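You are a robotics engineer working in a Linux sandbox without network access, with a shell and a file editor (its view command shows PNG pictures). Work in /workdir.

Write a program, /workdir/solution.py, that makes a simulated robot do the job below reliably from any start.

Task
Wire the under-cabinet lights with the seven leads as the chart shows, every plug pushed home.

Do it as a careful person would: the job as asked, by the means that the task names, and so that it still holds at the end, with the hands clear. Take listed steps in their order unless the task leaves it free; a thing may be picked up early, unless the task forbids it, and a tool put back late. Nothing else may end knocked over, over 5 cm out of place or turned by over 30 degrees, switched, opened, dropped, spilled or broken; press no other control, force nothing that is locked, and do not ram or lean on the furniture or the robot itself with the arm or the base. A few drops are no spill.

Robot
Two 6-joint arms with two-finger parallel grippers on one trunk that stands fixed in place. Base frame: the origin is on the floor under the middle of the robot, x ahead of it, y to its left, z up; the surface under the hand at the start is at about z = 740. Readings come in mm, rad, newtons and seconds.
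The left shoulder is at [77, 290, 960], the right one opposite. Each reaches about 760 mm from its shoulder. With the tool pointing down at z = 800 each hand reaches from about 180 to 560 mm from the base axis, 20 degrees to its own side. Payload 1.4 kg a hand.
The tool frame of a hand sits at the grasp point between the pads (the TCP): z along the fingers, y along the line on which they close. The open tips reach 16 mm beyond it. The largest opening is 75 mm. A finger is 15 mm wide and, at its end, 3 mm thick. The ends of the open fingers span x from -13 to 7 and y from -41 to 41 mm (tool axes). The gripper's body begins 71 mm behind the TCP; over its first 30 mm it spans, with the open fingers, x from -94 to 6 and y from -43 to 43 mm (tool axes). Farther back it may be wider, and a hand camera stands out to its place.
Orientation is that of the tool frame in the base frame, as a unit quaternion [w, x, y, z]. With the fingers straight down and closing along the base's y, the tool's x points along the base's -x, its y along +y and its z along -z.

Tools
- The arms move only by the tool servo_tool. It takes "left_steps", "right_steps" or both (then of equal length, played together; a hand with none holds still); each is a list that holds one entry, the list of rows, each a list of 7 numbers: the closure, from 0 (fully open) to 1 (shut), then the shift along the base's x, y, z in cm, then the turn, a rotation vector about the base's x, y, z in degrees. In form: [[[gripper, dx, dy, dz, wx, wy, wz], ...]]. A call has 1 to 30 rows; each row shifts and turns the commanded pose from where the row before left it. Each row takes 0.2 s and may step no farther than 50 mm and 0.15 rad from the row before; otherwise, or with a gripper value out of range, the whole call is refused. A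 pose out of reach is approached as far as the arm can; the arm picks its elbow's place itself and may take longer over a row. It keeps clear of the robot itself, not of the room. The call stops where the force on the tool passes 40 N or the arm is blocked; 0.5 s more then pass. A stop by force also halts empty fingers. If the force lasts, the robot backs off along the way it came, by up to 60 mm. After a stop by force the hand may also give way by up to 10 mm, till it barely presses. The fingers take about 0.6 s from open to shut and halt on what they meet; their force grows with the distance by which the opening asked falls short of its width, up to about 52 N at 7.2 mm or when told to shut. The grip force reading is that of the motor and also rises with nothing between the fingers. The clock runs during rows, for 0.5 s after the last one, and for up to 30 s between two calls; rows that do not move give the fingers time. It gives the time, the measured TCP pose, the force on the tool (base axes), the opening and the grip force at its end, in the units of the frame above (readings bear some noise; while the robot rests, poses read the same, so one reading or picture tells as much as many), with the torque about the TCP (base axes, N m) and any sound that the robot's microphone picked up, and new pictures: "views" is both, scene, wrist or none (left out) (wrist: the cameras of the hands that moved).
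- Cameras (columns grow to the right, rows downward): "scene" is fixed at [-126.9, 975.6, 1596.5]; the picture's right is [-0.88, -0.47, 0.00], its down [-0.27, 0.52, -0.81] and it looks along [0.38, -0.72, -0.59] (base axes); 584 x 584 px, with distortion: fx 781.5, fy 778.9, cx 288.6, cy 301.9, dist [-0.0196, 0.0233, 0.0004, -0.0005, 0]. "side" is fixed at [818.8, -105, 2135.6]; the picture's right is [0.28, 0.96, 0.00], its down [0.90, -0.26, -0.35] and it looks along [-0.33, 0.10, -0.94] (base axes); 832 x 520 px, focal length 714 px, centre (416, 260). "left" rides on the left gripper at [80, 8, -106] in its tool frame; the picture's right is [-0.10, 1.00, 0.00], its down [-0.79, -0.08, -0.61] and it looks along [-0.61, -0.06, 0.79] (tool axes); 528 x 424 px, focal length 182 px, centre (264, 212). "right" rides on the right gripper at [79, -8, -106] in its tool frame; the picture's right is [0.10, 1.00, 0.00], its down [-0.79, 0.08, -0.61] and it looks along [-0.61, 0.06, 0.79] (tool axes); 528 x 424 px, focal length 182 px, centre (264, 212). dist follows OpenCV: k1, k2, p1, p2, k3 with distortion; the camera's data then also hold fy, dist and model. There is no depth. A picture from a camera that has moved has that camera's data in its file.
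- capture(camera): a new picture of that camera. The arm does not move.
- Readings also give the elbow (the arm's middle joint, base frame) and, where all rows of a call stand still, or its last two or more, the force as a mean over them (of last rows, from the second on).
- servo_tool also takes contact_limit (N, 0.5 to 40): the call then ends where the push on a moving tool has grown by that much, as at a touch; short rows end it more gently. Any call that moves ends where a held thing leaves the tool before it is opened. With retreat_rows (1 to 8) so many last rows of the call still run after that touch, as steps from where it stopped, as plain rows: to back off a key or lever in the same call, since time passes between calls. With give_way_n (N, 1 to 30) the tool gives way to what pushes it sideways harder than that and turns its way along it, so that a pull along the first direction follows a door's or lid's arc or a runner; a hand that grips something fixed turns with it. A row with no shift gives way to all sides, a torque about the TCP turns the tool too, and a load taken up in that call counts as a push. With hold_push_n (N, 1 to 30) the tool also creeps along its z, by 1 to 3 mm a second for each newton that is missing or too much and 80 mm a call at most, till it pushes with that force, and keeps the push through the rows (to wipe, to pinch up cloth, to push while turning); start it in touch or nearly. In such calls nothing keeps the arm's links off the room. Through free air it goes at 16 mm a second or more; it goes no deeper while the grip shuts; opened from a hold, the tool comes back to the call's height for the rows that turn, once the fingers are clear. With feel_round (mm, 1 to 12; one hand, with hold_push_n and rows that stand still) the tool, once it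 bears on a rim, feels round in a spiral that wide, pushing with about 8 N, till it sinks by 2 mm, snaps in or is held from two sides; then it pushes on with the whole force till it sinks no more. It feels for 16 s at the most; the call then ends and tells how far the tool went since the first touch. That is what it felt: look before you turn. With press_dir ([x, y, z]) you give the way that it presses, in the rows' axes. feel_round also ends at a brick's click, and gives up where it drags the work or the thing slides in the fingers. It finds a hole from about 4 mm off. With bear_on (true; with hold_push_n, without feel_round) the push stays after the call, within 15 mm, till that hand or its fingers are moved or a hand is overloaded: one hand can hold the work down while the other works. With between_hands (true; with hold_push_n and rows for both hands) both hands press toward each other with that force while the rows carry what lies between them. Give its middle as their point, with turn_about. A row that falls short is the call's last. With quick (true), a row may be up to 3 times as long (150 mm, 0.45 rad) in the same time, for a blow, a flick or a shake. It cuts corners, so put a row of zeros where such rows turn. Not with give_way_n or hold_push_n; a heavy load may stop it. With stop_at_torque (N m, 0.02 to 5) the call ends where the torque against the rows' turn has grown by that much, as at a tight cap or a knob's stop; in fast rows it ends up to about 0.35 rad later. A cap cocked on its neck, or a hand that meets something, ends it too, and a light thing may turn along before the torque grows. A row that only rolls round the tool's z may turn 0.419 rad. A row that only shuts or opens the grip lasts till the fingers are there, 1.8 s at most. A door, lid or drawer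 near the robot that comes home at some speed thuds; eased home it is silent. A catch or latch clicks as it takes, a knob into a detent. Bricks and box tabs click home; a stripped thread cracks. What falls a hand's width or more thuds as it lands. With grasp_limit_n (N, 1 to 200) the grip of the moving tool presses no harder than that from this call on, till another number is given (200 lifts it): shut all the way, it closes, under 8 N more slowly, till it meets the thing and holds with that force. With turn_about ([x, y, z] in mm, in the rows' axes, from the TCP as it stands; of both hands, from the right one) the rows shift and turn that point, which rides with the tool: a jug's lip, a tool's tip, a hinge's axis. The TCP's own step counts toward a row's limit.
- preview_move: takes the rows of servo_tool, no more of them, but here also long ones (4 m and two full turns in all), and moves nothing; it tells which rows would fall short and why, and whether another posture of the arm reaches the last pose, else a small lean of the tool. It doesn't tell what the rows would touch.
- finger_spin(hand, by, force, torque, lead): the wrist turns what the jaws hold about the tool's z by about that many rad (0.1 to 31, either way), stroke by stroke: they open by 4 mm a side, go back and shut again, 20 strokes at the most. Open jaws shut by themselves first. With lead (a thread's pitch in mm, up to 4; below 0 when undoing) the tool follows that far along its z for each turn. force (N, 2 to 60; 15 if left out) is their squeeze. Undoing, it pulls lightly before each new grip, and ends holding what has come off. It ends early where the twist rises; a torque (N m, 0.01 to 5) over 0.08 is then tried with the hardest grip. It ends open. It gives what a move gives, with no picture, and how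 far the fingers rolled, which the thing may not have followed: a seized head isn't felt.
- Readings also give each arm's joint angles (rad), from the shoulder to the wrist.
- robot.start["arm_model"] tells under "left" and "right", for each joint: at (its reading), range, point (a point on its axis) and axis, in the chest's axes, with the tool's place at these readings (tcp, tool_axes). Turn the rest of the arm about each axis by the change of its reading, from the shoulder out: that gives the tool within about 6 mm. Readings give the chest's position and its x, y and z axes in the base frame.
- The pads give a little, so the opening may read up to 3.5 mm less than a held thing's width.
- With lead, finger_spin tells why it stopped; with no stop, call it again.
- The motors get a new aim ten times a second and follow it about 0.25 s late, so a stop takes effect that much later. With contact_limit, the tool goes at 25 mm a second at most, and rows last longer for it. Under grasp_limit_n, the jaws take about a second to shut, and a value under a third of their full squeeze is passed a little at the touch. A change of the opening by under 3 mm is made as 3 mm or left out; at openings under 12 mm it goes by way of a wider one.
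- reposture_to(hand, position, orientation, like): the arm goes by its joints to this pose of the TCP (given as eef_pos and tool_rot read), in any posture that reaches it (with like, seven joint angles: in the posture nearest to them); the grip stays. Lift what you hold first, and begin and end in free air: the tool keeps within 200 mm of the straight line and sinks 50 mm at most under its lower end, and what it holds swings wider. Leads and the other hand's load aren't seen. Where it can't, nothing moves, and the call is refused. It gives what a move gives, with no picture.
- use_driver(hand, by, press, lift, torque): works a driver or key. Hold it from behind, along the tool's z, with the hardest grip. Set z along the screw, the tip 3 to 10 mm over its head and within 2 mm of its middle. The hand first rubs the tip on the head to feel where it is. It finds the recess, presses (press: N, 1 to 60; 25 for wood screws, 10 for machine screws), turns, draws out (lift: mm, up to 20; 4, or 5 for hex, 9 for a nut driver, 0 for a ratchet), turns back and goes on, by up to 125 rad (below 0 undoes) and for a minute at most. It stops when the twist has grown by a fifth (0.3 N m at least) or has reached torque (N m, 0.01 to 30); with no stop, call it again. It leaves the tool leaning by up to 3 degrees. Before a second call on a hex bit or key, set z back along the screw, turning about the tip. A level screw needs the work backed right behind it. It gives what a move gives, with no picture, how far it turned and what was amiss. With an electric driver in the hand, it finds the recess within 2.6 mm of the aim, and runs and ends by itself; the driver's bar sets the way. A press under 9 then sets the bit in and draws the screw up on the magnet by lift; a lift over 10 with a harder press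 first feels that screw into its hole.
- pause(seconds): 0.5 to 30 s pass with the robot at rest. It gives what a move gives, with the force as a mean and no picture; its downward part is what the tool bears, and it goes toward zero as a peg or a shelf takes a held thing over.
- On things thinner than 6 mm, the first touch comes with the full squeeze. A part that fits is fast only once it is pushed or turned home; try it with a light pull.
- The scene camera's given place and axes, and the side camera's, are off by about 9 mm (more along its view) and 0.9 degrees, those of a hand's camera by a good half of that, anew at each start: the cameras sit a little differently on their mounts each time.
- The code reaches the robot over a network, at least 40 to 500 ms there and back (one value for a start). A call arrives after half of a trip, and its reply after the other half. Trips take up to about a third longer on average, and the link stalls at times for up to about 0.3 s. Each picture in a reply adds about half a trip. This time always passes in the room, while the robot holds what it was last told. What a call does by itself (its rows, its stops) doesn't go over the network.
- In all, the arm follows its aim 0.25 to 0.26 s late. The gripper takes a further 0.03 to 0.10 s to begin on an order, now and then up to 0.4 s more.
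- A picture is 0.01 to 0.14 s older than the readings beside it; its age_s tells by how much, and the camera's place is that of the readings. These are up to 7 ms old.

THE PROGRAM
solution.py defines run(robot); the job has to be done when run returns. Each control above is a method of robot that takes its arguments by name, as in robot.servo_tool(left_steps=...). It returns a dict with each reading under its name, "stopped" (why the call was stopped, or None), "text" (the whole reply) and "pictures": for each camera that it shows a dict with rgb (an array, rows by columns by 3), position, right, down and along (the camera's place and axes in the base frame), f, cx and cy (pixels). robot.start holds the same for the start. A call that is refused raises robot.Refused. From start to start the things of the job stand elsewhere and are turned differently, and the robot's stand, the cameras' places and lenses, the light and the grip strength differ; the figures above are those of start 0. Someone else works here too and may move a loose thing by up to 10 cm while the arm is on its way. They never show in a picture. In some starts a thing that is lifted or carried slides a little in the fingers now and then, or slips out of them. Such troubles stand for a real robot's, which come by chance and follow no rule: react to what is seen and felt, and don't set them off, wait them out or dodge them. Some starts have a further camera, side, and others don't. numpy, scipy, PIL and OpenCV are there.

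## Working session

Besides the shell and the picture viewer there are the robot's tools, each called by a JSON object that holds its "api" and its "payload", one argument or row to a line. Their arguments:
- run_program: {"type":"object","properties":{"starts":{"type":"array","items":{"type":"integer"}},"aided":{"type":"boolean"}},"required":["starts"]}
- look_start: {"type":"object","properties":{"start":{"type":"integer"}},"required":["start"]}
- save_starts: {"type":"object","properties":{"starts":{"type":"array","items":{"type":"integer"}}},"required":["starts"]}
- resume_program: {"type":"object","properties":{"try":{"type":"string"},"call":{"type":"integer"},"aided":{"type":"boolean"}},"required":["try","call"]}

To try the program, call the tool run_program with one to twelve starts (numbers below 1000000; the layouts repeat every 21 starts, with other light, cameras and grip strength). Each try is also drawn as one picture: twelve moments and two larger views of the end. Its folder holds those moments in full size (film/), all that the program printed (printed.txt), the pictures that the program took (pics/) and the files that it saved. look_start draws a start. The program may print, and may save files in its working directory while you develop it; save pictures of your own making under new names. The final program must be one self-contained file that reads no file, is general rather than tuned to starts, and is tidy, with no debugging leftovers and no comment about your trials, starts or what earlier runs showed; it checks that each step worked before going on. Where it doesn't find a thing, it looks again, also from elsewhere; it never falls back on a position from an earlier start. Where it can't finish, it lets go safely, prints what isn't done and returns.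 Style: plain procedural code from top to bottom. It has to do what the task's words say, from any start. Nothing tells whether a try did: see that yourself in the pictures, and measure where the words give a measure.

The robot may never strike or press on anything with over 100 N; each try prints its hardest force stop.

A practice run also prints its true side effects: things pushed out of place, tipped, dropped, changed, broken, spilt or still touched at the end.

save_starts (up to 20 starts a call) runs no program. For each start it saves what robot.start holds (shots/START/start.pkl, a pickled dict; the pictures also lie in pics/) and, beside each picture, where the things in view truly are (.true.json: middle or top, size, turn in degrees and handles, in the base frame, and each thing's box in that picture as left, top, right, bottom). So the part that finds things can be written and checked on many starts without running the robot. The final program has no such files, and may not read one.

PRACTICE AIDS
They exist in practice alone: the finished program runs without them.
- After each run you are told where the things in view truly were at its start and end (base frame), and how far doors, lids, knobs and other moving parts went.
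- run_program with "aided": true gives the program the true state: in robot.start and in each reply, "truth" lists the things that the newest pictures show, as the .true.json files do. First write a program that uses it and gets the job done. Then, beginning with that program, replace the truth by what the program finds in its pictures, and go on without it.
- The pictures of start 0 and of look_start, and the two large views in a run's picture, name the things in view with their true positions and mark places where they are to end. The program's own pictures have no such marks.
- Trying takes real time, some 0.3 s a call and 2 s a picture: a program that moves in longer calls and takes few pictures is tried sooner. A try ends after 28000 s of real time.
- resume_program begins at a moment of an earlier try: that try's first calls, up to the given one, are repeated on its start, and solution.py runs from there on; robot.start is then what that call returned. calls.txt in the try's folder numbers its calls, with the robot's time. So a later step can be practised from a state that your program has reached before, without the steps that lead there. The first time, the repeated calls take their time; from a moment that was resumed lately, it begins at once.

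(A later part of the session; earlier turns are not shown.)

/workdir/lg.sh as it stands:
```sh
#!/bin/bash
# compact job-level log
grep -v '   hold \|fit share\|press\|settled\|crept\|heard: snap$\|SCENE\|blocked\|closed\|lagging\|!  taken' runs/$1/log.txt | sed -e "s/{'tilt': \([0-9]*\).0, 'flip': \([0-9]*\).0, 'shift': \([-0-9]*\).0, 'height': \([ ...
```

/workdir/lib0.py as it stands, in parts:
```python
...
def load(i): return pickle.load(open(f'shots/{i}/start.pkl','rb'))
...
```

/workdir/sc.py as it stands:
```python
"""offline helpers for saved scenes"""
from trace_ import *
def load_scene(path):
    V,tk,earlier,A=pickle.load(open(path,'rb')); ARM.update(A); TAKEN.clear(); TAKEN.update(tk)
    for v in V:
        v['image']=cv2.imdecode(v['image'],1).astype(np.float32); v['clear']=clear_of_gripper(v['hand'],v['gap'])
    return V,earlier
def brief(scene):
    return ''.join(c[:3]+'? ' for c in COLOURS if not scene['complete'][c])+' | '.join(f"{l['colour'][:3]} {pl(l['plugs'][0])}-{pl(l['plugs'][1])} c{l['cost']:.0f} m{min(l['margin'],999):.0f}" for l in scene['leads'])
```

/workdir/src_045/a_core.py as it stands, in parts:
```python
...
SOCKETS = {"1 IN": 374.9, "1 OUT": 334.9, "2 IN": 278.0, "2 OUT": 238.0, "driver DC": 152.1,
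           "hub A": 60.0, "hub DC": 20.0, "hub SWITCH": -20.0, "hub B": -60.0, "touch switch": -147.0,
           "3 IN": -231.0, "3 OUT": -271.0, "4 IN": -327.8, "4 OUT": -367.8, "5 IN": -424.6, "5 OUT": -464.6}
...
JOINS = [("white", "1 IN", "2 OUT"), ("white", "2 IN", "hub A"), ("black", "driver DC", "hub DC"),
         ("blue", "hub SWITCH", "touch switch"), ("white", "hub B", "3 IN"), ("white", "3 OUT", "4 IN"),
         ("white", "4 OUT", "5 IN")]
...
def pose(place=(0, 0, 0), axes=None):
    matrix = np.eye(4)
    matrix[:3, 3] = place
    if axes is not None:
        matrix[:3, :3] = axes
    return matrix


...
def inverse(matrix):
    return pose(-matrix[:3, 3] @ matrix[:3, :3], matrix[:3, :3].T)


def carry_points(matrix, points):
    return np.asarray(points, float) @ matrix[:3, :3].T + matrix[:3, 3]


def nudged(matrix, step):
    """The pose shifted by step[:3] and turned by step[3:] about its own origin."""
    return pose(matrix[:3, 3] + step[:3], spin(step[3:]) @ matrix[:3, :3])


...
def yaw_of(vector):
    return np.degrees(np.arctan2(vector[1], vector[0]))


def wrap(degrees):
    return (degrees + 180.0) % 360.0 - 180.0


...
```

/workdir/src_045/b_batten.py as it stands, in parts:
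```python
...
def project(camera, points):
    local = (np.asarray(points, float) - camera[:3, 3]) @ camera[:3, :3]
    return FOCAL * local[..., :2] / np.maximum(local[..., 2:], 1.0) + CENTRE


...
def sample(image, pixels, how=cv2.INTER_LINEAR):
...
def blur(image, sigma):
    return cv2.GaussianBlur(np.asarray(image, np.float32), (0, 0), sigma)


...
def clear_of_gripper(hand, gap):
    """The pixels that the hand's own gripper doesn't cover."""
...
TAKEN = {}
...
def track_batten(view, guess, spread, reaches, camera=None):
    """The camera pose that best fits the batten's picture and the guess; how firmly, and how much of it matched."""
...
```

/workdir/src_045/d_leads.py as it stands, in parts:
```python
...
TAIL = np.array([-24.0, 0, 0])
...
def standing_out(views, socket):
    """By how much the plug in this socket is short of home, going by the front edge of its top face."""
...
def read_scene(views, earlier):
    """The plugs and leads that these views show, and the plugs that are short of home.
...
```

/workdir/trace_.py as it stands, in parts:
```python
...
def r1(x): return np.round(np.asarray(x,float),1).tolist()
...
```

```bash
cd /workdir; cat t27.py t28.py; ls runs/043_start77 | tr '\n' ' '
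```

```text
from sc import *
import glob
WAYS=np.arange(-2,12.01,.25); out=[]
for f in sorted(glob.glob('runs/03[079]_*/scene*.pkl')+glob.glob('runs/041_*/scene*.pkl')):
    n=int(f[-6:-4])
    if n%2 and not('start73' in f and n>=20) and '041' not in f: continue
    V,e=load_scene(f)
    for s in TAKEN:
        P=[]
        for v in views_of(V,np.array([-10,SOCKETS[s],SOCKET_Z]),5):
            E=[]
            for x in (-25.7,-0.7):
                pts=np.stack(np.broadcast_arrays(x-WAYS[:,None],SOCKETS[s]+np.array([-4,-2.5,-1,1,2.5,4]),SOCKET_Z+6.5),-1)
                b,a=(sample(v['image'],project(v['camera'],pts+[w,0,0]),cv2.INTER_CUBIC).mean(1) for w in(-.8,.8))
                E.append(np.log((np.maximum(a,0)+10)/(np.maximum(b,0)+10)))
            P.append(np.array(E))
        out.append((f,s,TAKEN[s],np.array(P),'041' in f or('73' in f and s=='2 OUT')))
pickle.dump(out,open('depth.pkl','wb')); print(len(out))
import pickle,numpy as np
np.set_printoptions(suppress=True,linewidth=200,precision=2)
D=pickle.load(open('depth.pkl','rb')); W=np.arange(-2,12.01,.25)
def est(E,kind):
    rear=np.linalg.norm(E[:,0],axis=-1); front=np.linalg.norm(E[:,1],axis=-1)
    sc={'front':np.median(front,0),'fmin':np.median(np.abs(E[:,1]).min(-1),0),'flog':np.log(np.abs(E[:,1]).mean(-1)+.02).mean((0,)),'both':np.log((rear+.15)*(front+.03)).mean(0),'both2':np.log((rear+.05)*(front+.05)).mean(0)}[kind]
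    return W[np.argmax(sc)]
for kind in('front','fmin','flog','both','both2'):
  for bad in (False,True):
    print(kind,bad,*[(lambda r:f"{c} n{len(r)} {np.percentile(r,[0,5,50,95,100])} >2:{(r>2).sum()}")(np.array([est(P,kind) for f,s,col,P,b in D if col==c and len(P) and b==bad]or[0])) for c in('white','blue','black')])
calls.txt film film.png hold102.pkl hold161.pkl hold187.pkl hold19.pkl hold218.pkl hold245.pkl hold277.pkl hold325.pkl hold354.pkl hold382.pkl hold410.pkl hold437.pkl hold47.pkl hold470.pkl hold507.pkl hold75.pkl log.txt pics printed.txt scene01.pkl scene01.png scene02.pkl scene02.png scene03.pkl scene03.png scene04.pkl scene04.png scene05.pkl scene05.png scene06.pkl scene06.png scene07.pkl scene07.png scene08.pkl scene08.png scene09.pkl scene09.png scene10.pkl scene10.png scene11.pkl scene11.png scene12.pkl scene12.png scene13.pkl scene13.png scene14.pkl scene14.png scene15.pkl scene15.png scene16.pkl scene16.png scene17.pkl scene17.png solution.py state124.pkl state145.pkl state174.pkl state202.pkl state232.pkl state259.pkl state292.pkl state310.pkl state32.pkl state396.pkl state423.pkl state452.pkl state493.pkl state5.pkl state532.pkl state62.pkl state88.pkl 
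```

```bash
cd /workdir; nproc; cat > t32.py <<'EOF'
"""turning numbers of the traced leads in saved scenes"""
from sc import *
import glob,sys
from multiprocessing import Pool
def job(f):
    V,e=load_scene(f); sc=read_scene(V,e)
    return f,sc['leads'],dict(TAKEN)
if __name__=='__main__':
    cv2.setNumThreads(1)
    F=sorted(glob.glob('runs/03[79]_*/scene*.pkl')+glob.glob('runs/043_*/scene*.pkl'))
    print(len(F))
    with Pool(3) as p: R=p.map(job,F,4)
    pickle.dump(R,open('leads.pkl','wb'))
EOF
OMP_NUM_THREADS=1 timeout 575 python t32.py
```

```text
2
484
```

```bash
cd /workdir; cat > t33.py <<'EOF'
from sc import *
R=pickle.load(open('leads.pkl','rb'))
def turning(lead,first):
    """total turn from 'first' plug's tail to the other plug's nose"""
    other=[p for p in lead['plugs'] if p is not first][0]; path=lead['path']
    t=carry_points(first['pose'],TAIL)
    if np.linalg.norm(path[0]-t)>np.linalg.norm(path[-1]-t): path=path[::-1]
    H=np.r_[yaw_of(-first['pose'][:3,0]),yaw_of(np.diff(path,axis=0).T),yaw_of(other['pose'][:3,0])]
    return wrap(np.diff(H)).sum()
runs={}
for f,leads,tk in R:
    run,n=f.split('/')[1],int(f[-6:-4])
    for l in leads:
        s=[p for p in l['plugs'] if p['socket']]
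        if not s: continue
        join=[j for j in JOINS if s[0]['socket'] in j][0]
        k=JOINS.index(join)
        if l['path'] is None: txt='?'
        else:
            want=-180*np.sign(SOCKETS[[x for x in join[1:] if x!=s[0]['socket']][0]]-SOCKETS[s[0]['socket']])
            need=want-turning(l,s[0])
            txt=(f'({need:.0f} c{l["cost"]:.0f})' if len(s)==1 else '.' if abs(need)<180 else 'C' )
        runs.setdefault((run,k),[]).append(txt)
n=0
for (run,k),T in runs.items():
    t=''.join(T); big=[x for x in T if x[0]=='(' and abs(int(x[1:].split()[0]))>130]
    if 'C' in T or big or T[0]=='?': print(run,k,t); n+=1
print(n,len(runs))
EOF
python t33.py
```

```text
Traceback (most recent call last):
  File "/workdir/t33.py", line 2, in <module>
    R=pickle.load(open('leads.pkl','rb'))
                  ~~~~^^^^^^^^^^^^^^^^^^
FileNotFoundError: [Errno 2] No such file or directory: 'leads.pkl'
```

```bash
cd /workdir; cat > t32.py <<'EOF'
"""collect the traced leads of saved scenes (each scene file holds those of the scene before)"""
import glob,pickle
R=[]
for f in sorted(glob.glob('runs/03[079]_*/scene*.pkl')+glob.glob('runs/043_*/scene*.pkl')):
    V,tk,earlier,A=pickle.load(open(f,'rb')); n=int(f[-6:-4])
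    if earlier: R.append((f[:-6]+'%02d.pkl'%(n-1),earlier,tk))
pickle.dump(R,open('leads.pkl','wb')); print(len(R))
EOF
python t32.py; python t33.py
```

```text
595
030_start28 6 (-15 c10)C................
030_start28 5 (-45 c14)C..............
030_start28 4 (337 c18)............
030_start28 3 (-45 c22)C.........
030_start28 2 (-405 c11)(0 c20)(-17 c22)(-18 c21).
030_start31 6 (-18 c11)C................
030_start31 5 (-45 c32)C.............
030_start31 3 (-45 c18).CCCC?CC?C
030_start31 2 (-405 c13)C
030_start33 5 (0 c16)C..............
030_start33 6 (25 c12)C............
030_start33 4 (359 c14)...........
030_start33 3 (-45 c14)C........
030_start34 6 (20 c10)C...............
030_start34 5 (-45 c16)(-36 c14)C..........
030_start34 3 (-45 c19)C......
030_start34 2 (45 c13)C
030_start35 6 (-0 c11)C..............
030_start35 5 (-45 c17)C..........
030_start35 1 (344 c22).....
030_start35 0 (-405 c14)CC?
030_start35 2 (-405 c14)C
030_start36 6 (8 c13)C...............
030_start36 5 (-9 c21)C...........
030_start36 3 (-45 c17)C.......
030_start36 0 (-405 c16).???
030_start36 2 (-45 c12)(-385 c32)C
030_start37 6 (-40 c11)C..............
030_start37 5 (-45 c20)C.........
030_start37 3 (-45 c17)C.....
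030_start37 2 (45 c17)C
030_start46 6 (-2 c12)C................
030_start46 5 (-45 c18)C.............
030_start46 3 (-45 c15)C.........
030_start46 0 (-405 c13)(-360 c23)C???
030_start46 2 (-45 c14)(-410 c29)C
037_start42 5 (25 c19)C..........
037_start42 6 (324 c16)C........
037_start42 3 (-45 c16)C....
037_start42 2 (-405 c13)C
037_start44 6 (-7 c11)C..............
037_start44 5 (-45 c15)C.........
037_start44 3 (-45 c14)C.....
037_start44 2 (-405 c29)(0 c28).
037_start45 6 (4 c12)C.........................
037_start45 5 (-55 c17)C......................
037_start45 3 (405 c17)(320 c79)(-0 c26)?????????????????
037_start47 0 (22 c24)C..............
037_start47 6 (32 c22)C............
037_start47 5 (-45 c15)C.........
037_start47 3 (-45 c16)C.....
037_start47 2 (-45 c15)(-385 c29)C
037_start48 6 (15 c21)C..............
037_start48 5 (-45 c26)C............
037_start48 4 (343 c21)...........
037_start48 3 (-45 c16)C........
037_start48 0 (-405 c16).C?C
037_start48 2 (45 c18)C
037_start50 5 ?C..............
037_start50 6 (28 c40)C............
037_start50 3 (-45 c15)C........
037_start50 2 (-45 c14)(-50 c72)?(-18 c84)C
037_start59 6 (-329 c24)C................
037_start59 5 (-45 c21)C...........
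037_start59 3 (-45 c18)C.......
037_start59 2 (-346 c15)(2 c25)(2 c23).
037_start64 5 (5 c18)C............
037_start64 6 (-6 c28)C..........
037_start64 4 (385 c18)(-15 c21)(-14 c21).......
037_start64 3 (-45 c16)C....
037_start64 2 (-405 c11)C
039_start67 6 (-2 c13)C..............
039_start67 5 (-45 c18)C...........
039_start67 3 (-45 c15)C.......
039_start67 0 (-405 c15)?..
039_start67 2 (-405 c12)C
039_start70 6 (-15 c12)C................
039_start70 5 (-45 c16)C..............
039_start70 4 (337 c20)(-11 c20)(-12 c18)..........
039_start70 3 (-45 c21)C.......
039_start72 5 (-28 c14)C.............
039_start72 6 (45 c18)C.........
039_start72 3 (-45 c19).CCCCCCC
039_start72 2 (-45 c18)(-385 c29)C
039_start73 6 (-19 c12)C..................
039_start73 5 (-45 c31)C...............
039_start73 3 (405 c23)(3 c28)(2 c28)..........
039_start73 2 (-405 c14)C.....
039_start73 1 ?..?
039_start74 6 (22 c12)C..............
039_start74 5 (-45 c23)C.........
039_start74 3 (-45 c20)C.....
039_start74 2 (-45 c14)(-385 c26)C
039_start75 5 (1 c17)C.............
039_start75 6 (25 c11)C...........
039_start75 4 (359 c17)..........
039_start75 3 (-45 c17)C.......
039_start75 2 (-45 c19)?C
039_start76 6 (20 c11)C..............
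039_start76 5 (-45 c12)C..........
039_start76 4 (363 c17).........
039_start76 3 (-45 c21)C......
039_start76 0 (-405 c16)?..
039_start76 2 (405 c19)?
039_start77 6 (-1 c10)C..............
039_start77 5 (-45 c18)C..........
039_start77 1 (344 c24).....
039_start77 2 (-405 c15)C
039_start78 6 (9 c16)C..............
039_start78 5 (-8 c16)C..........
039_start78 3 (45 c13)C......
039_start78 2 (-405 c14)C
039_start79 6 (-40 c10)C...............
039_start79 5 (-45 c21)C..........
039_start79 3 (-45 c17)C......
039_start79 2 (-1 c17)C
043_start48 6 (16 c20)C................
043_start48 5 (-45 c24)C..............
043_start48 4 (345 c20).............
043_start48 3 (-45 c16)C..........
043_start48 2 (-356 c16)(9 c23)(9 c22).
043_start73 6 (-19 c12)C...............
043_start73 5 (-45 c32)C............
043_start73 3 (405 c26)(-0 c26)........
043_start73 2 (-405 c12)C
043_start77 6 (-1 c11)C..............
043_start77 5 (-45 c22)C.........
043_start77 3 (-45 c22)(-360 c66).????
043_start77 2 (-405 c16)C
043_start80 6 (-329 c18)C................
043_start80 5 (-45 c24)C...........
043_start81 6 (11 c17)C....................
043_start81 5 (-45 c27)C..................
043_start81 3 (-45 c18)C..............
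043_start81 2 (-1 c23)(-461 c35)(-463 c34)(-453 c30)C
043_start82 6 (330 c21)C............
043_start82 5 (-45 c13)C..........
043_start82 3 (-45 c27)C.....
043_start82 2 (-45 c28)(-360 c28)C
043_start84 5 (25 c21)C..............
043_start84 6 (324 c15)C............
043_start84 3 (-45 c19)C........
043_start84 2 (-45 c14)(-360 c27)(-335 c37)(-362 c34)(-363 c37).
043_start85 6 (-6 c13)C.............
043_start85 5 (5 c16)C..........
043_start85 4 (385 c18)(-15 c18)(-15 c18).......
043_start85 3 (-45 c19)C....
043_start85 2 (-405 c11)C
148 238
```

```bash
cd /workdir; cat > t33.py <<'EOF'
from sc import *
R=pickle.load(open('leads.pkl','rb'))
def seat(p):
    for s,y in SOCKETS.items():
        if abs(p[1]-y)<6 and abs(p[0]+38)<9 and p[2]>32: return s
runs={}
for f,leads,tk in R:
    run,n=f.split('/')[1],int(f[-6:-4])
    for l in leads:
        path=l['path']
        if path is None: continue
        if not seat(path[0]): path=path[::-1]
        s=seat(path[0]); join=[j for j in JOINS if s in j]
        if not join: continue
        join=join[0]; k=JOINS.index(join)
        H=np.r_[180,yaw_of(np.diff(path,axis=0).T)]; T=wrap(np.diff(H)).sum()
        need=-180*np.sign(SOCKETS[[x for x in join[1:] if x!=s][0]]-SOCKETS[s])-T
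        txt=(f'({need:.0f} c{l["cost"]:.0f})' if not seat(path[-1]) else '.' if abs(need)<180 else 'C' )
        runs.setdefault((run,k),[]).append(txt)
n=0
for (run,k),T in runs.items():
    t=''.join(T); big=[x for x in T if x[0]=='(' and abs(int(x[1:].split()[0]))>130]
    if 'C' in T or big: print(run,k,t); n+=1
print(n,len(runs))
EOF
python t33.py
```

```text
030_start31 3 (-453 c29)CCCCCCC
030_start35 3 (-276 c52)
030_start35 0 (-448 c23)C
030_start36 0 (-451 c26)
030_start36 2 (-479 c32)(-416 c34)
030_start46 0 (-442 c23)(-416 c31)
030_start46 2 (-456 c29)(-420 c27)
037_start45 3 (320 c79)(-53 c26)
037_start47 2 (-471 c29)(-420 c28)
037_start48 0 (-441 c33)CC
037_start50 2 (-148 c72)(12 c84)(-13 c75)
039_start72 3 (-448 c26)CCCCCCC
039_start72 2 (-468 c29)(-410 c28)
039_start74 2 (-474 c26)(-417 c28)
039_start77 3 (-255 c59)
039_start79 2 (467 c29)
043_start77 3 (-291 c66)(-355 c107)
043_start81 2 (-461 c35)(-443 c34)(-453 c30)(-458 c33)
043_start82 2 (-482 c28)(-399 c31)
043_start84 2 (-468 c27)(-422 c37)(-369 c34)(-364 c37)(-404 c39)
20 236
```

```bash
cd /workdir; ./lg.sh 043_start77 | cut -c1-330; python - <<'EOF'
import cv2,numpy as np
I=[cv2.imread(f'runs/043_start77/scene{n:02}.png') for n in (7,8,9,10,11,12)]
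print(I[0].shape)
I=[i[:,480:1240] for i in I]
cv2.imwrite('v/a.png',np.vstack([np.hstack(I[k:k+2]) for k in (0,2,4)]))
EOF
```

```text
; resynced [[-1.5, -0.7, 0.6, -0.1, 0.0, 0.1], [-0.2, 0.1, -1.6, -0.1, 0.2, 0.1]] 
12 white (-92,-433,7 -0d) -> 4 OUT ; r ; OK ; resynced [[0.5, -0.1, -0.4, 0.0, -0.2, -0.1], [0.0, -1.4, 3.6, 0.0, -0.3, -0.2]] 
39 white (-89,-489,7 -36d) -> 5 IN ; r ; OK 
69 white (-101,318,7 16d) -> 1 IN ; l ; OK 
95 white (-79,265,7 -32d) -> 2 OUT ; l ; REGRIP 50 [-23.7, 238.9, 38.1] ypr [-179.9, -49.8, -179.9] 13.1 ; OK 
131 black (-91,-241,7 4d) -> ASIDE ; r t35 f0 s-2 h3.0 g27 r4.0 ; lay [-100.0, -500.0 0d] 
152 white (-133,-181,7 -33d) -> 4 IN lift ; r ; land [-115.0, -252.8 45d] ; OK 
181 white (-127,-234,8 47d) -> 3 OUT ; r ; OK 
209 white (-79,-24,7 -19d) -> hub B ; r ; OK 
239 white (-67,-112,7 -11d) -> 3 IN ; r ; OK 
266 blue (-93,31,6 72d) -> touch switch lift ; r ; land [-165.0, -42.0 45d] ; OK 
299 blue (-133,-171,8 -82d) -> hub SWITCH ; r t0 f0 s6 h3.0 g21 r1.2 gap 12.9 ; lay [-160.0, -11.4 0d] 
317 blue (-141,-147,7 33d) -> hub SWITCH ; l t35 f0 s-3 h3.0 g21 r0.6 ; REGRIP 50 [-24.0, -20.1, 38.9] ypr [179.8, -50.2, 179.7] 13.1 ; REGRIP 35 [-24.0, -20.1, 37.6] ypr [-180.0, -34.9, 179.9] 13.1 ; pulled out True ; REGRIP 50 [-24.5, -20.7, 38.5] ypr [179.8, -50.0, 180.0] 13.1 ; REGRIP 35 [-23.3, -20.4, 37.7] ypr [-179.8, -35
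403 white (-97,152,7 18d) -> hub A ; l ; OK 
430 white (-111,208,7 48d) -> 2 IN ; l ; OK 
459 black (-138,-569,6 -11d) -> hub DC lift ; r t40 f0 s-5 h3.0 g27 r4.0 ; land [-165.0, 80.0 45d] ; REGRIP 50 [-24.0, 20.7, 38.2] ypr [-180.0, -50.2, 179.9] 13.1 ; OK 
500 black (-160,111,7 64d) -> driver DC ; l ; REGRIP 50 [-23.8, 151.4, 38.6] ypr [-179.9, -50.0, 180.0] 13.1 ; OK 
(504, 1640, 3)
```

View /workdir/v/a.png

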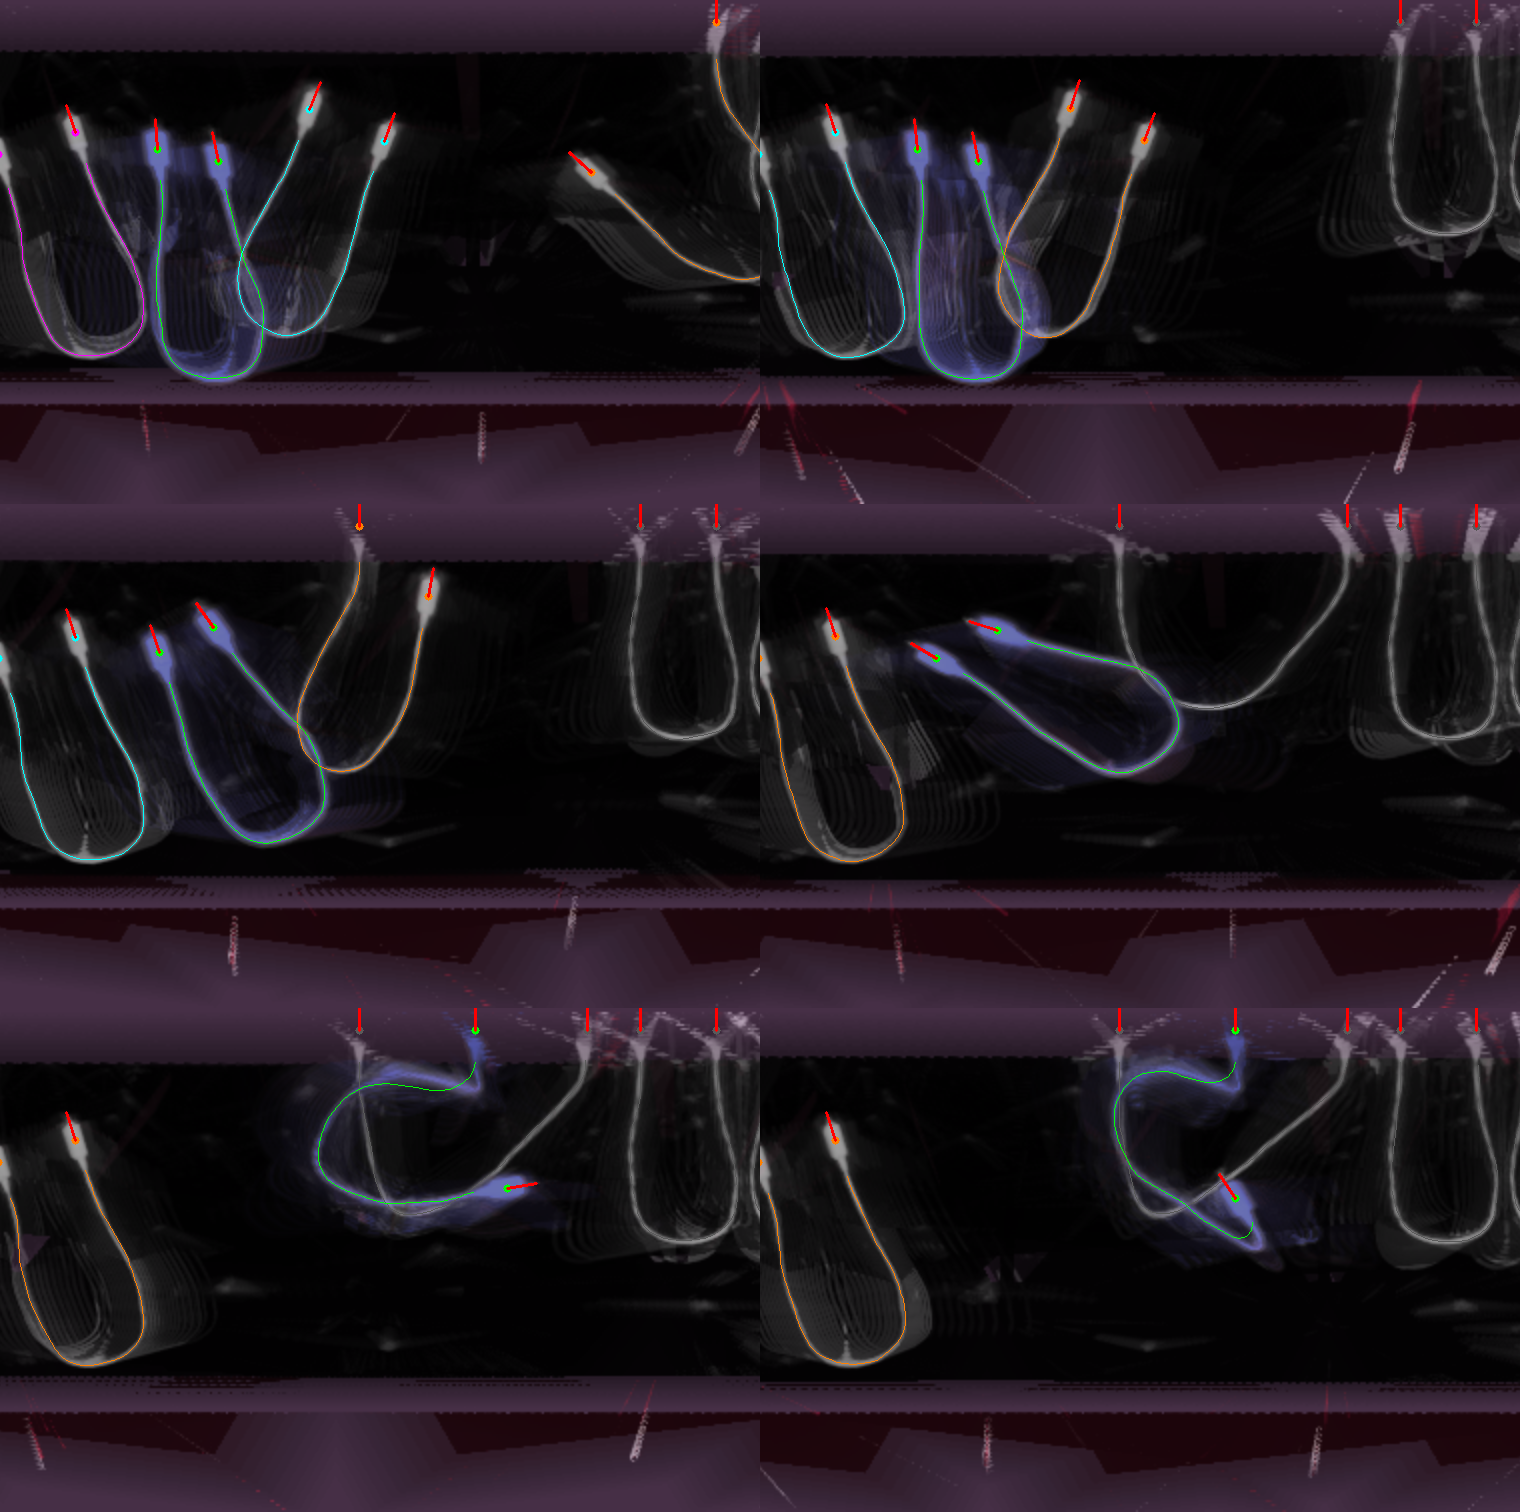

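```bash
cd /workdir; cat >> t33.py <<'EOF'
EOF
python - <<'EOF'
import cv2,numpy as np,glob
rows=[]
for run,last in (('043_start84',None),('043_start82',None),('039_start74',None),('043_start81',None)):
    F=sorted(glob.glob(f'runs/{run}/scene*.png')); print(run,len(F))
    k={'043_start84':6,'043_start82':4,'039_start74':4,'043_start81':5}[run]
    F=F[-k:]; F=[F[0],F[1],F[2],F[-1]]
    rows.append(np.hstack([cv2.imread(f)[:380,380:800] for f in F]))
cv2.imwrite('v/a.png',np.vstack(rows))
EOF
for r in 043_start84 043_start82 043_start81; do ./lg.sh $r | grep black | cut -c1-200; echo; done
```

```text
043_start84 20
043_start82 18
039_start74 17
043_start81 24
69 black (-120,-347,6 3d) -> ASIDE ; r t35 f0 s-2 h3.0 g27 r4.0 ; lay [-100.0, -500.0 0d] 
392 black (-132,-570,7 -47d) -> hub DC lift ; r ; land [-165.0, 95.0 45d] ; OK 
425 black (-138,92,6 108d) -> driver DC ; r t35 f0 s-2 h3.0 g21 r2.1 ; lay [-160.0, 71.9 0d] ; OUT OF REACH an: row 19 (row 19: the arm would meet the robot's body; short by 11.0 mm and 0.0 rad) 
441 black (-115,93,7 49d) -> driver DC ; l t35 f0 s-7 h3.0 g27 r0.3 ; BAD HOLD ; plug_in driver DC FAILED ; lay [-85.0, 153.0 -25d] ; noway black (-55,82,7 2d) -> driver DC ; noway black (-55,82,7 3d)
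484 black (-138,85,8 31d) -> driver DC ; l ; REGRIP 50 [-25.7, 151.6, 37.0] ypr [179.9, -49.8, 179.6] 13.0 ; OK 

68 black (-85,-343,6 -14d) -> ASIDE ; r t35 f0 s-2 h3.0 g27 r4.0 ; lay [-100.0, -500.0 0d] 
416 black (-127,-541,7 -36d) -> hub DC lift ; r ; land [-165.0, 95.0 45d] ; OK 
447 black (-150,91,6 115d) -> driver DC ; r t35 f0 s-2 h3.0 g27 r4.0 ; lay [-85.0, 150.7 0d] 
463 black (-88,145,7 46d) -> driver DC ; l ; OK 

12 black (-99,-294,6 35d) -> ASIDE ; r t35 f0 s-2 h3.0 g27 r4.0 ; lay [-100.0, -575.0 0d] ; resynced [[1.4, -1.0, 3.1, 0.0, -0.1, 0.0], [-0.0, 1.1, 0.2, 0.1, 0.0, -0.1]] 
255 black (-89,-585,7 -14d) -> driver DC lift ; r t35 f0 s6 h3.0 g21 r3.5 gap 27.0 FAILED 
402 black (-103,-570,7 24d) -> driver DC lift ; IN THE WAY right [-105.4, -571.8, 13.8] ypr [-156.1, -36.6, 179.1] ; r t35 f0 s-2 h3.0 g27 r4.0 gap 33.5 FAILED 
416 black (-117,-569,6 170d) -> driver DC lift ; IN THE WAY right [-117.3, -570.8, 15.5] ypr [170.5, -1.1, -179.7] ; r t0 f180 s6 h6.5 g27 r4.0 gap 33.5 FAILED 
430 black (-109,-557,7 31d) -> driver DC lift ; r t35 f0 s-2 h3.0 g21 r-2.1 ; land [-140.0, 3.3 -45d] ; lay [-135.0, 63.3 0d] 
451 black (-161,11,7 -44d) -> hub DC ; l ; OK ; noway black (-111,92,9 101d) -> driver DC ; noway black (-111,92,9 103d) -> driver DC 
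494 draw_out (-111,92,9 103d) True ; noway black (-135,177,6 93d) -> driver DC 
508 black (-136,177,8 92d) -> driver DC ; OUT OF REACH n: row 2 (row 2: joint 6 at its end (1 is at the shoulder); short by 6.0 mm and 0.035 rad ; l t35 f0 s-5 h6.5 g27 r-0.4 ; OK 
```

View /workdir/v/a.png

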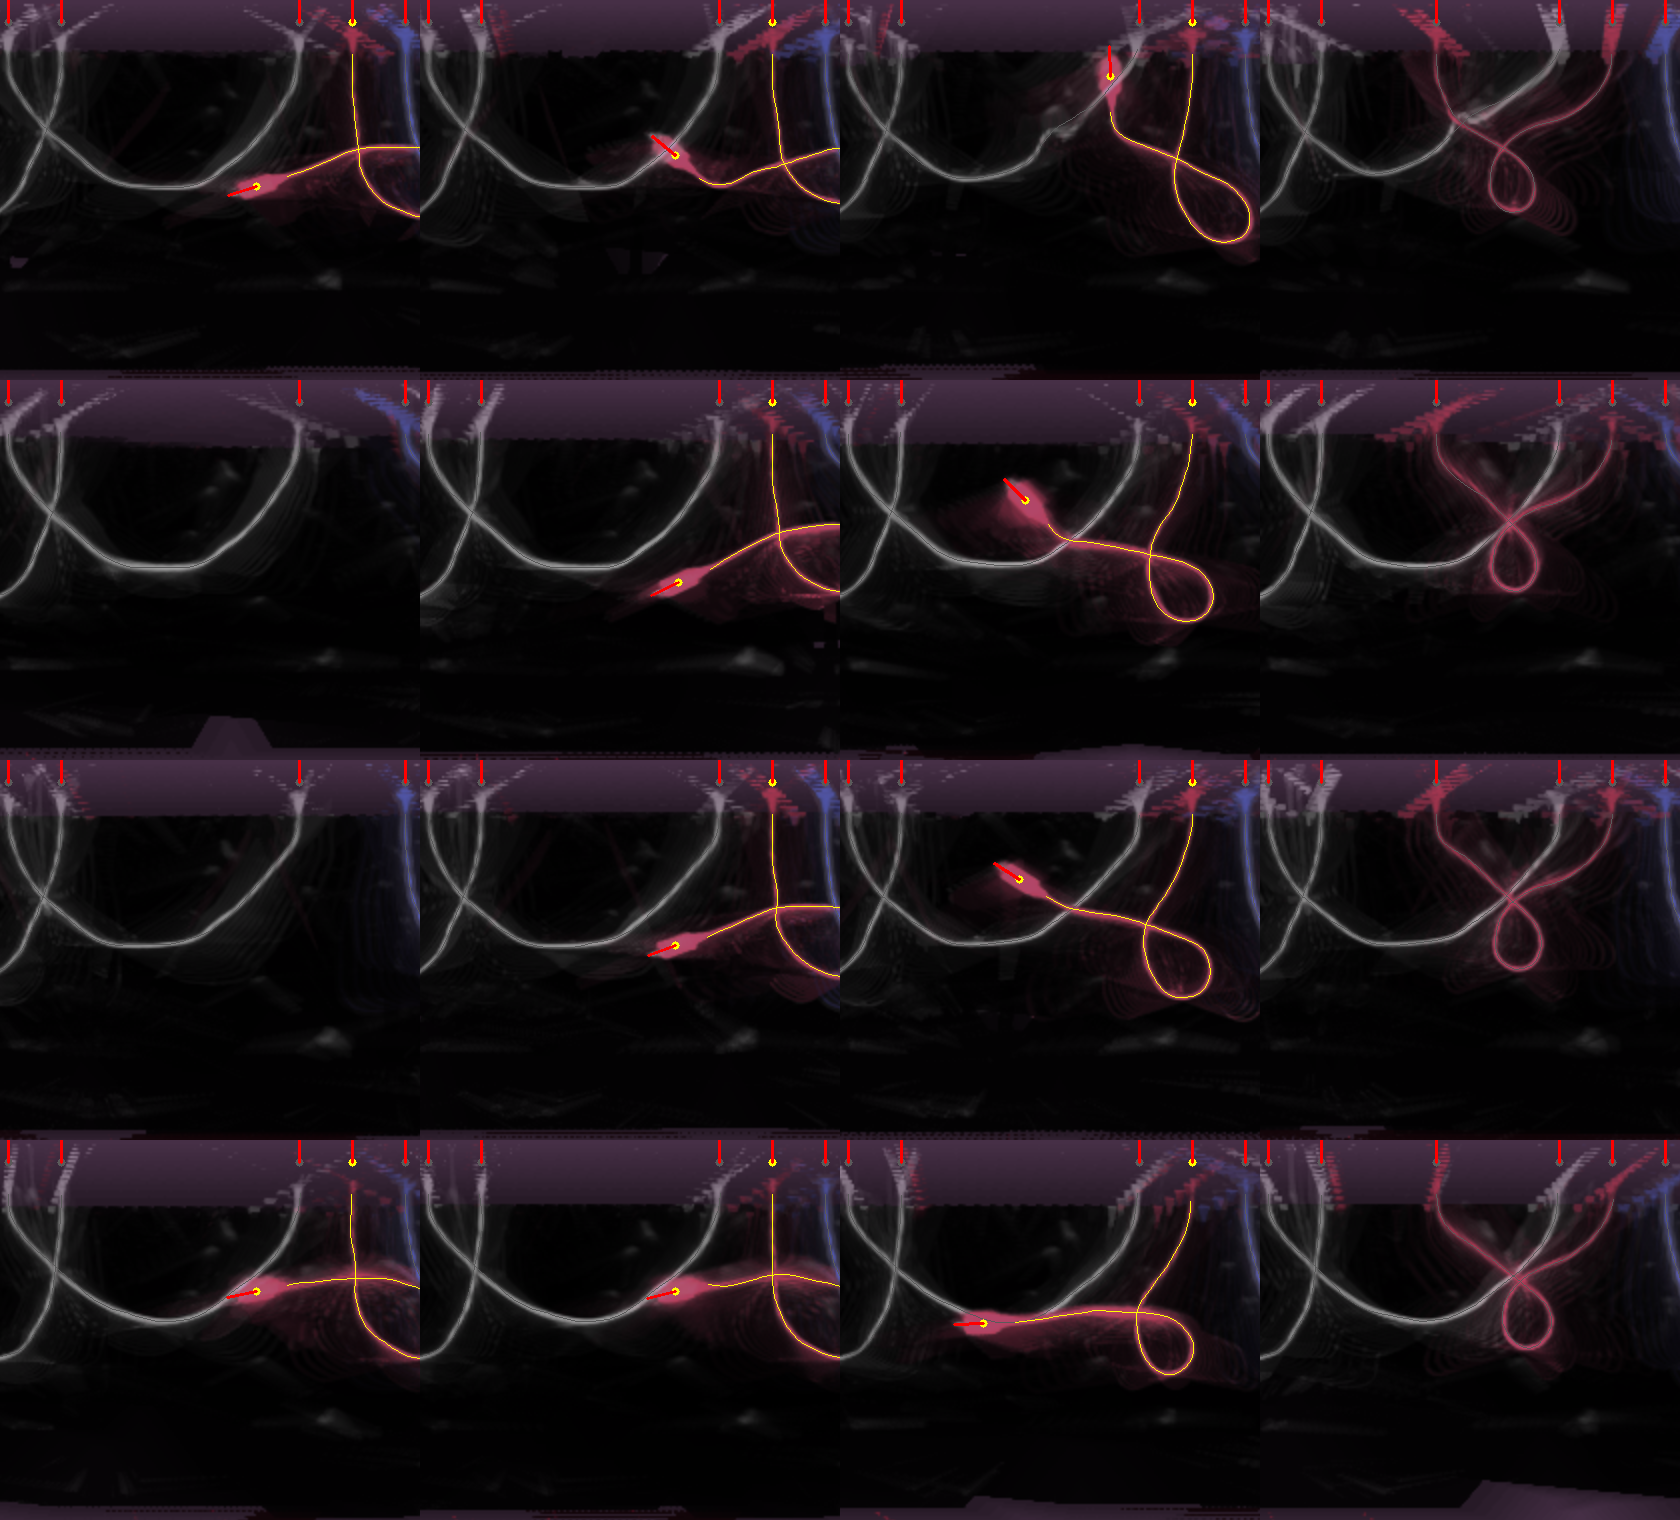

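```bash
cd /workdir; sed -n 1,266p src/b_batten.py | grep -n "^def \|^    \"\"\"" ; sed -n '/^def new_view/,/^def clear/p;/^def place_view/,/^def first/p;/^def first_sighting/,/^def measure/p' src/b_batten.py | head -90; ls runs/045_start98/pics | tail -4; cat runs/045_start98/pics/$(ls runs/045_start98/pics | tail -2 | head -1) | head -c 700
```

```text
5:def project(camera, points):
10:def rays(camera, pixels):
15:def on_level(camera, pixels, height):
20:def sample(image, pixels, how=cv2.INTER_LINEAR):
29:def blur(image, sigma):
33:def peaks(profiles):
34:    """Place (in samples) and height of the highest peak of each row; no height where it is at an end."""
41:def pixel_slope(camera, points, normals):
42:    """How far points move along image normals for each mm that they move in space."""
48:def clear_of_gripper(hand, gap):
49:    """The pixels that the hand's own gripper doesn't cover."""
68:def in_sight(view, pixels):
72:def measure_fingertips(hand, views):
73:    """Finds where the fingertips lie before the camera, from pictures with the hand open."""
99:def batten_edges():
100:    """Points on the batten's clear edges: place, run, outward way, step in colour, whether only an outline."""
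137:def behind_units(eye, points):
145:def find_socket(view, camera, name, reach):
146:    """The pixel at the middle of an empty socket, looked for within reach (mm); None if it doesn't show."""
173:def match_batten(view, camera, reach, with_sockets):
174:    """Model points, image normals, where along these the picture has them, and their weights."""
201:def track_batten(view, guess, spread, reaches, camera=None):
202:    """The camera pose that best fits the batten's picture and the guess; how firmly, and how much of it matched."""
218:def new_view(hand, picture):
224:def note_sighting(view, camera, firmness):
230:def place_view(view):
231:    """Sets a picture's camera pose by the batten in it, and learns from that. Where the batten isn't just where
249:def first_sighting(view):
250:    """Finds the batten with nothing known of its place, starting from the blue touch switch."""
def new_view(hand, picture):
    arm = ARM[hand]
    return {"hand": hand, "image": blur(picture["rgb"], 0.6), "gap": arm["gap"], "state": arm["state"],
            "clear": clear_of_gripper(hand, arm["gap"]), "camera": true_camera(hand, arm["state"])[0]}


def note_sighting(view, camera, firmness):
    arm = ARM[view["hand"]]
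    arm["sightings"].append((view["state"], camera, np.linalg.inv(firmness + np.diag([1e-4] * 3 + [10.0] * 3))))
    calibrate(view["hand"])


def place_view(view):
def place_view(view):
    """Sets a picture's camera pose by the batten in it, and learns from that. Where the batten isn't just where
    """Sets a picture's camera pose by the batten in it, and learns from that. Where the batten isn't just where
    it should be, it is looked for farther round, and then has to match well."""
    it should be, it is looked for farther round, and then has to match well."""
    arm = ARM[view["hand"]]
    arm = ARM[view["hand"]]
    guess, slope = true_camera(view["hand"], view["state"])
    guess, slope = true_camera(view["hand"], view["state"])
    spread = slope @ arm["doubt"] @ slope.T + UNMODELLED
    spread = slope @ arm["doubt"] @ slope.T + UNMODELLED
    wide = (9, 6, 4, 3, 2, 2)
    wide = (9, 6, 4, 3, 2, 2)
    camera, firmness, matched, tried = track_batten(view, guess, spread, wide if len(arm["sightings"]) < 5 else (3, 2, 2))
    camera, firmness, matched, tried = track_batten(view, guess, spread, wide if len(arm["sightings"]) < 5 else (3, 2, 2))
    if matched < 0.6 * tried:
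    if matched < 0.6 * tried:
        again = track_batten(view, guess, 9 * spread, wide)
        again = track_batten(view, guess, 9 * spread, wide)
        camera, firmness, matched, tried = again if again[2] > 0.7 * again[3] else (camera, firmness, matched, tried)
        camera, firmness, matched, tried = again if again[2] > 0.7 * again[3] else (camera, firmness, matched, tried)
    view["doubtful"] = tried > 60 and matched < 0.4 * tried
    view["doubtful"] = tried > 60 and matched < 0.4 * tried
    if matched >= max(25, (0.75 if len(arm["sightings"]) < 5 else 0.5) * tried):
    if matched >= max(25, (0.75 if len(arm["sightings"]) < 5 else 0.5) * tried):
        note_sighting(view, camera, firmness)
        note_sighting(view, camera, firmness)
        rest = inverse(true_camera(view["hand"], view["state"])[0]) @ camera
        rest = inverse(true_camera(view["hand"], view["state"])[0]) @ camera
        arm["rest"] = (camera, offset(rest, np.eye(4)))
        arm["rest"] = (camera, offset(rest, np.eye(4)))
    view["camera"] = camera_at(view["hand"], view["state"])
    view["camera"] = camera_at(view["hand"], view["state"])




def first_sighting(view):
def first_sighting(view):
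def first_sighting(view):
    """Finds the batten with nothing known of its place, starting from the blue touch switch."""
    """Finds the batten with nothing known of its place, starting from the blue touch switch."""
    arm = ARM[view["hand"]]
    arm = ARM[view["hand"]]
    image = view["image"]
    image = view["image"]
    blue = (image[..., 2] > 1.35 * image[..., 0] + 8) & (image[..., 2] > 1.15 * image[..., 1])
    blue = (image[..., 2] > 1.35 * image[..., 0] + 8) & (image[..., 2] > 1.15 * image[..., 1])
    blue = cv2.morphologyEx(blue.astype(np.uint8), cv2.MORPH_CLOSE, np.ones((5, 5), np.uint8))
    blue = cv2.morphologyEx(blue.astype(np.uint8), cv2.MORPH_CLOSE, np.ones((5, 5), np.uint8))
    _, _, stats, middles = cv2.connectedComponentsWithStats(cv2.erode(blue, np.ones((5, 5), np.uint8)))
    _, _, stats, middles = cv2.connectedComponentsWithStats(cv2.erode(blue, np.ones((5, 5), np.uint8)))
    guess, slope = true_camera(view["hand"], view["state"])
    guess, slope = true_camera(view["hand"], view["state"])
    spread = slope @ arm["doubt"] @ slope.T + UNMODELLED
    spread = slope @ arm["doubt"] @ slope.T + UNMODELLED
    chance, best = np.random.default_rng(0), (None, None, 0, 0)
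    chance, best = np.random.default_rng(0), (None, None, 0, 0)
    for blob in 1 + np.argsort(-stats[1:, cv2.CC_STAT_AREA])[:3]:
    for blob in 1 + np.argsort(-stats[1:, cv2.CC_STAT_AREA])[:3]:
        for _ in range(25):
        for _ in range(25):
            start = nudged(guess, np.r_[0, 0, 0, chance.normal(0, 0.035, 3)])
            start = nudged(guess, np.r_[0, 0, 0, chance.normal(0, 0.035, 3)])
            start[:2, 3] += [30, UNITS[4][0]] - on_level(start, middles[blob], 52)[:2] + chance.normal(0, 9, 2)
            start[:2, 3] += [30, UNITS[4][0]] - on_level(start, middles[blob], 52)[:2] + chance.normal(0, 9, 2)
            best = max(best, track_batten(view, guess, spread, (12, 9, 6, 4, 3, 2), start), key=lambda fit: fit[2])
            best = max(best, track_batten(view, guess, spread, (12, 9, 6, 4, 3, 2), start), key=lambda fit: fit[2])
        if best[2] >= max(70, 0.8 * best[3]):
        if best[2] >= max(70, 0.8 * best[3]):
            note_sighting(view, *best[:2])
            note_sighting(view, *best[:2])
            return
            return
981_left.json
981_left.png
982_left.json
982_left.png
{"position": [318.0, 38.3, 877.1], "right": [0.0251, 0.9997, -0.0056], "down": [0.4637, -0.0067, 0.886], "along": [0.8856, -0.0248, -0.4637], "f": 181.8, "cx": 264.0, "cy": 212.0, "age_s": 0.044}
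```

```bash
cd /workdir; cat > t34.py <<'EOF'
"""cameras for the last surveys of a real-file run, fitted to the batten offline"""
from sc import *
import glob,json,sys
load_scene('runs/043_start77/scene17.pkl')
d,hx,hy,count=sys.argv[1],float(sys.argv[2]),float(sys.argv[3]),int(sys.argv[4])
F=sorted(glob.glob(d+'/pics/*t.json'),key=lambda f:int(f.split('/')[-1].split('_')[0]))
out=[]; rng=np.random.default_rng(0); fix={}
for f in F[::-1]:
    j=json.load(open(f)); p=np.array(j['position'])-[hx+14.3,hy,740]
    if p[2]<190 or abs(p[1]+20)>190: continue
    hand='left' if 'left' in f else 'right'
    R=Rotation.from_matrix(np.transpose([j['right'],j['down'],j['along']])).as_matrix(); guess=pose(p,R)
    v={'hand':hand,'image':blur(cv2.imread(f[:-4]+'png')[...,::-1].copy(),.6),'gap':13,'clear':clear_of_gripper(hand,13),'camera':guess}
    spread=np.diag(np.r_[8,8,6,.05,.05,.05]**2); best=(None,None,0,1)
    for k in range(40):
        st=guess@fix[hand] if hand in fix and k==0 else nudged(guess,np.r_[rng.normal(0,4,3),rng.normal(0,.035,3)])
        best=max(best,track_batten(v,guess,spread,(12,9,6,4,3,2,2),st),key=lambda r:r[2])
        if best[2]>.8*best[3] and best[2]>70: break
    fix[hand]=inverse(guess)@best[0]; v['camera']=best[0]; n=int(f.split('/')[-1].split('_')[0]); out.append((n,v)); print(n,hand,r1(p),best[2:],end='; ')
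    if len(out)>=count: break
pickle.dump(out,open('v98.pkl','wb'))
EOF
python t34.py runs/045_start98 497 55 24
```

```text
1323 right [-226.1, -85.5, 216.9] (111, 121); 1322 right [-138.7, -156.3, 215.1] (135, 162); 1318 left [-148.0, 106.7, 210.6] (123, 152); 1317 left [-113.9, 44.1, 213.0] (123, 167); 1316 left [-228.0, -45.4, 215.8] (130, 150); 1295 left [-164.1, -17.1, 216.6] (134, 171); 1294 left [-128.3, 28.3, 214.7] (133, 173); 1293 left [-217.0, 124.3, 215.1] (87, 107); 1290 right [-214.7, -151.5, 214.9] (106, 116); 1289 right [-159.3, -108.2, 217.6] (147, 176); 1242 right [-161.9, -100.6, 218.2] (147, 179); 1241 right [-125.8, -163.5, 219.6] (147, 178); 1238 left [-118.5, 115.5, 213.9] (120, 149); 1237 left [-228.5, 25.5, 215.3] (91, 111); 1236 left [-167.1, -34.9, 214.4] (152, 187); 1216 right [-221.8, -79.5, 218.1] (151, 162); 1215 right [-142.3, -146.6, 219.7] (143, 170); 1212 left [-150.6, 113.9, 212.9] (126, 152); 1211 left [-138.9, 30.0, 216.3] (133, 166); 1210 left [-222.6, -59.4, 217.5] (122, 148); 1188 right [-144.2, -101.1, 218.7] (153, 179); 1187 right [-211.8, -164.3, 215.0] (108, 117); 1184 left [-212.4, 117.8, 214.3] (96, 109); 1183 left [-147.5, 35.6, 211.3] (131, 164); 
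```

```bash
cd /workdir; cat > t35.py <<'EOF'
from sc import *
load_scene('runs/043_start77/scene17.pkl')
V=pickle.load(open('v98.pkl','rb')); rows=[]
WAYS=np.arange(-2,12.01,.25)
for k in (0,5,10):
    views=[v for n,v in V[k:k+5]]; T=[]
    for v in views:
        X,Y=np.meshgrid(np.arange(15,-55,-.25),np.arange(30,-30,-.25)-20,indexing='ij')
        t=sample(v['image'],project(v['camera'],np.stack([X,Y,0*X+47.5],-1)),cv2.INTER_CUBIC)[...,::-1].clip(0,255).astype(np.uint8).copy()
        for x in (-0.7,-25.7):
            r=int((15-x)*4); t[r,:70]=t[r,-70:]=(0,0,255)
        T.append(t)
    rows.append(np.hstack(T))
    print(k,standing_out(views,'hub SWITCH'),standing_out(views,'hub DC'),standing_out(views,'hub B'))
cv2.imwrite('v/a.png',np.vstack(rows))
EOF
python t35.py
```

```text
0 0.75 0.25 -0.75
5 1.0 -0.25 -0.75
10 0.0 2.5 -0.25
```

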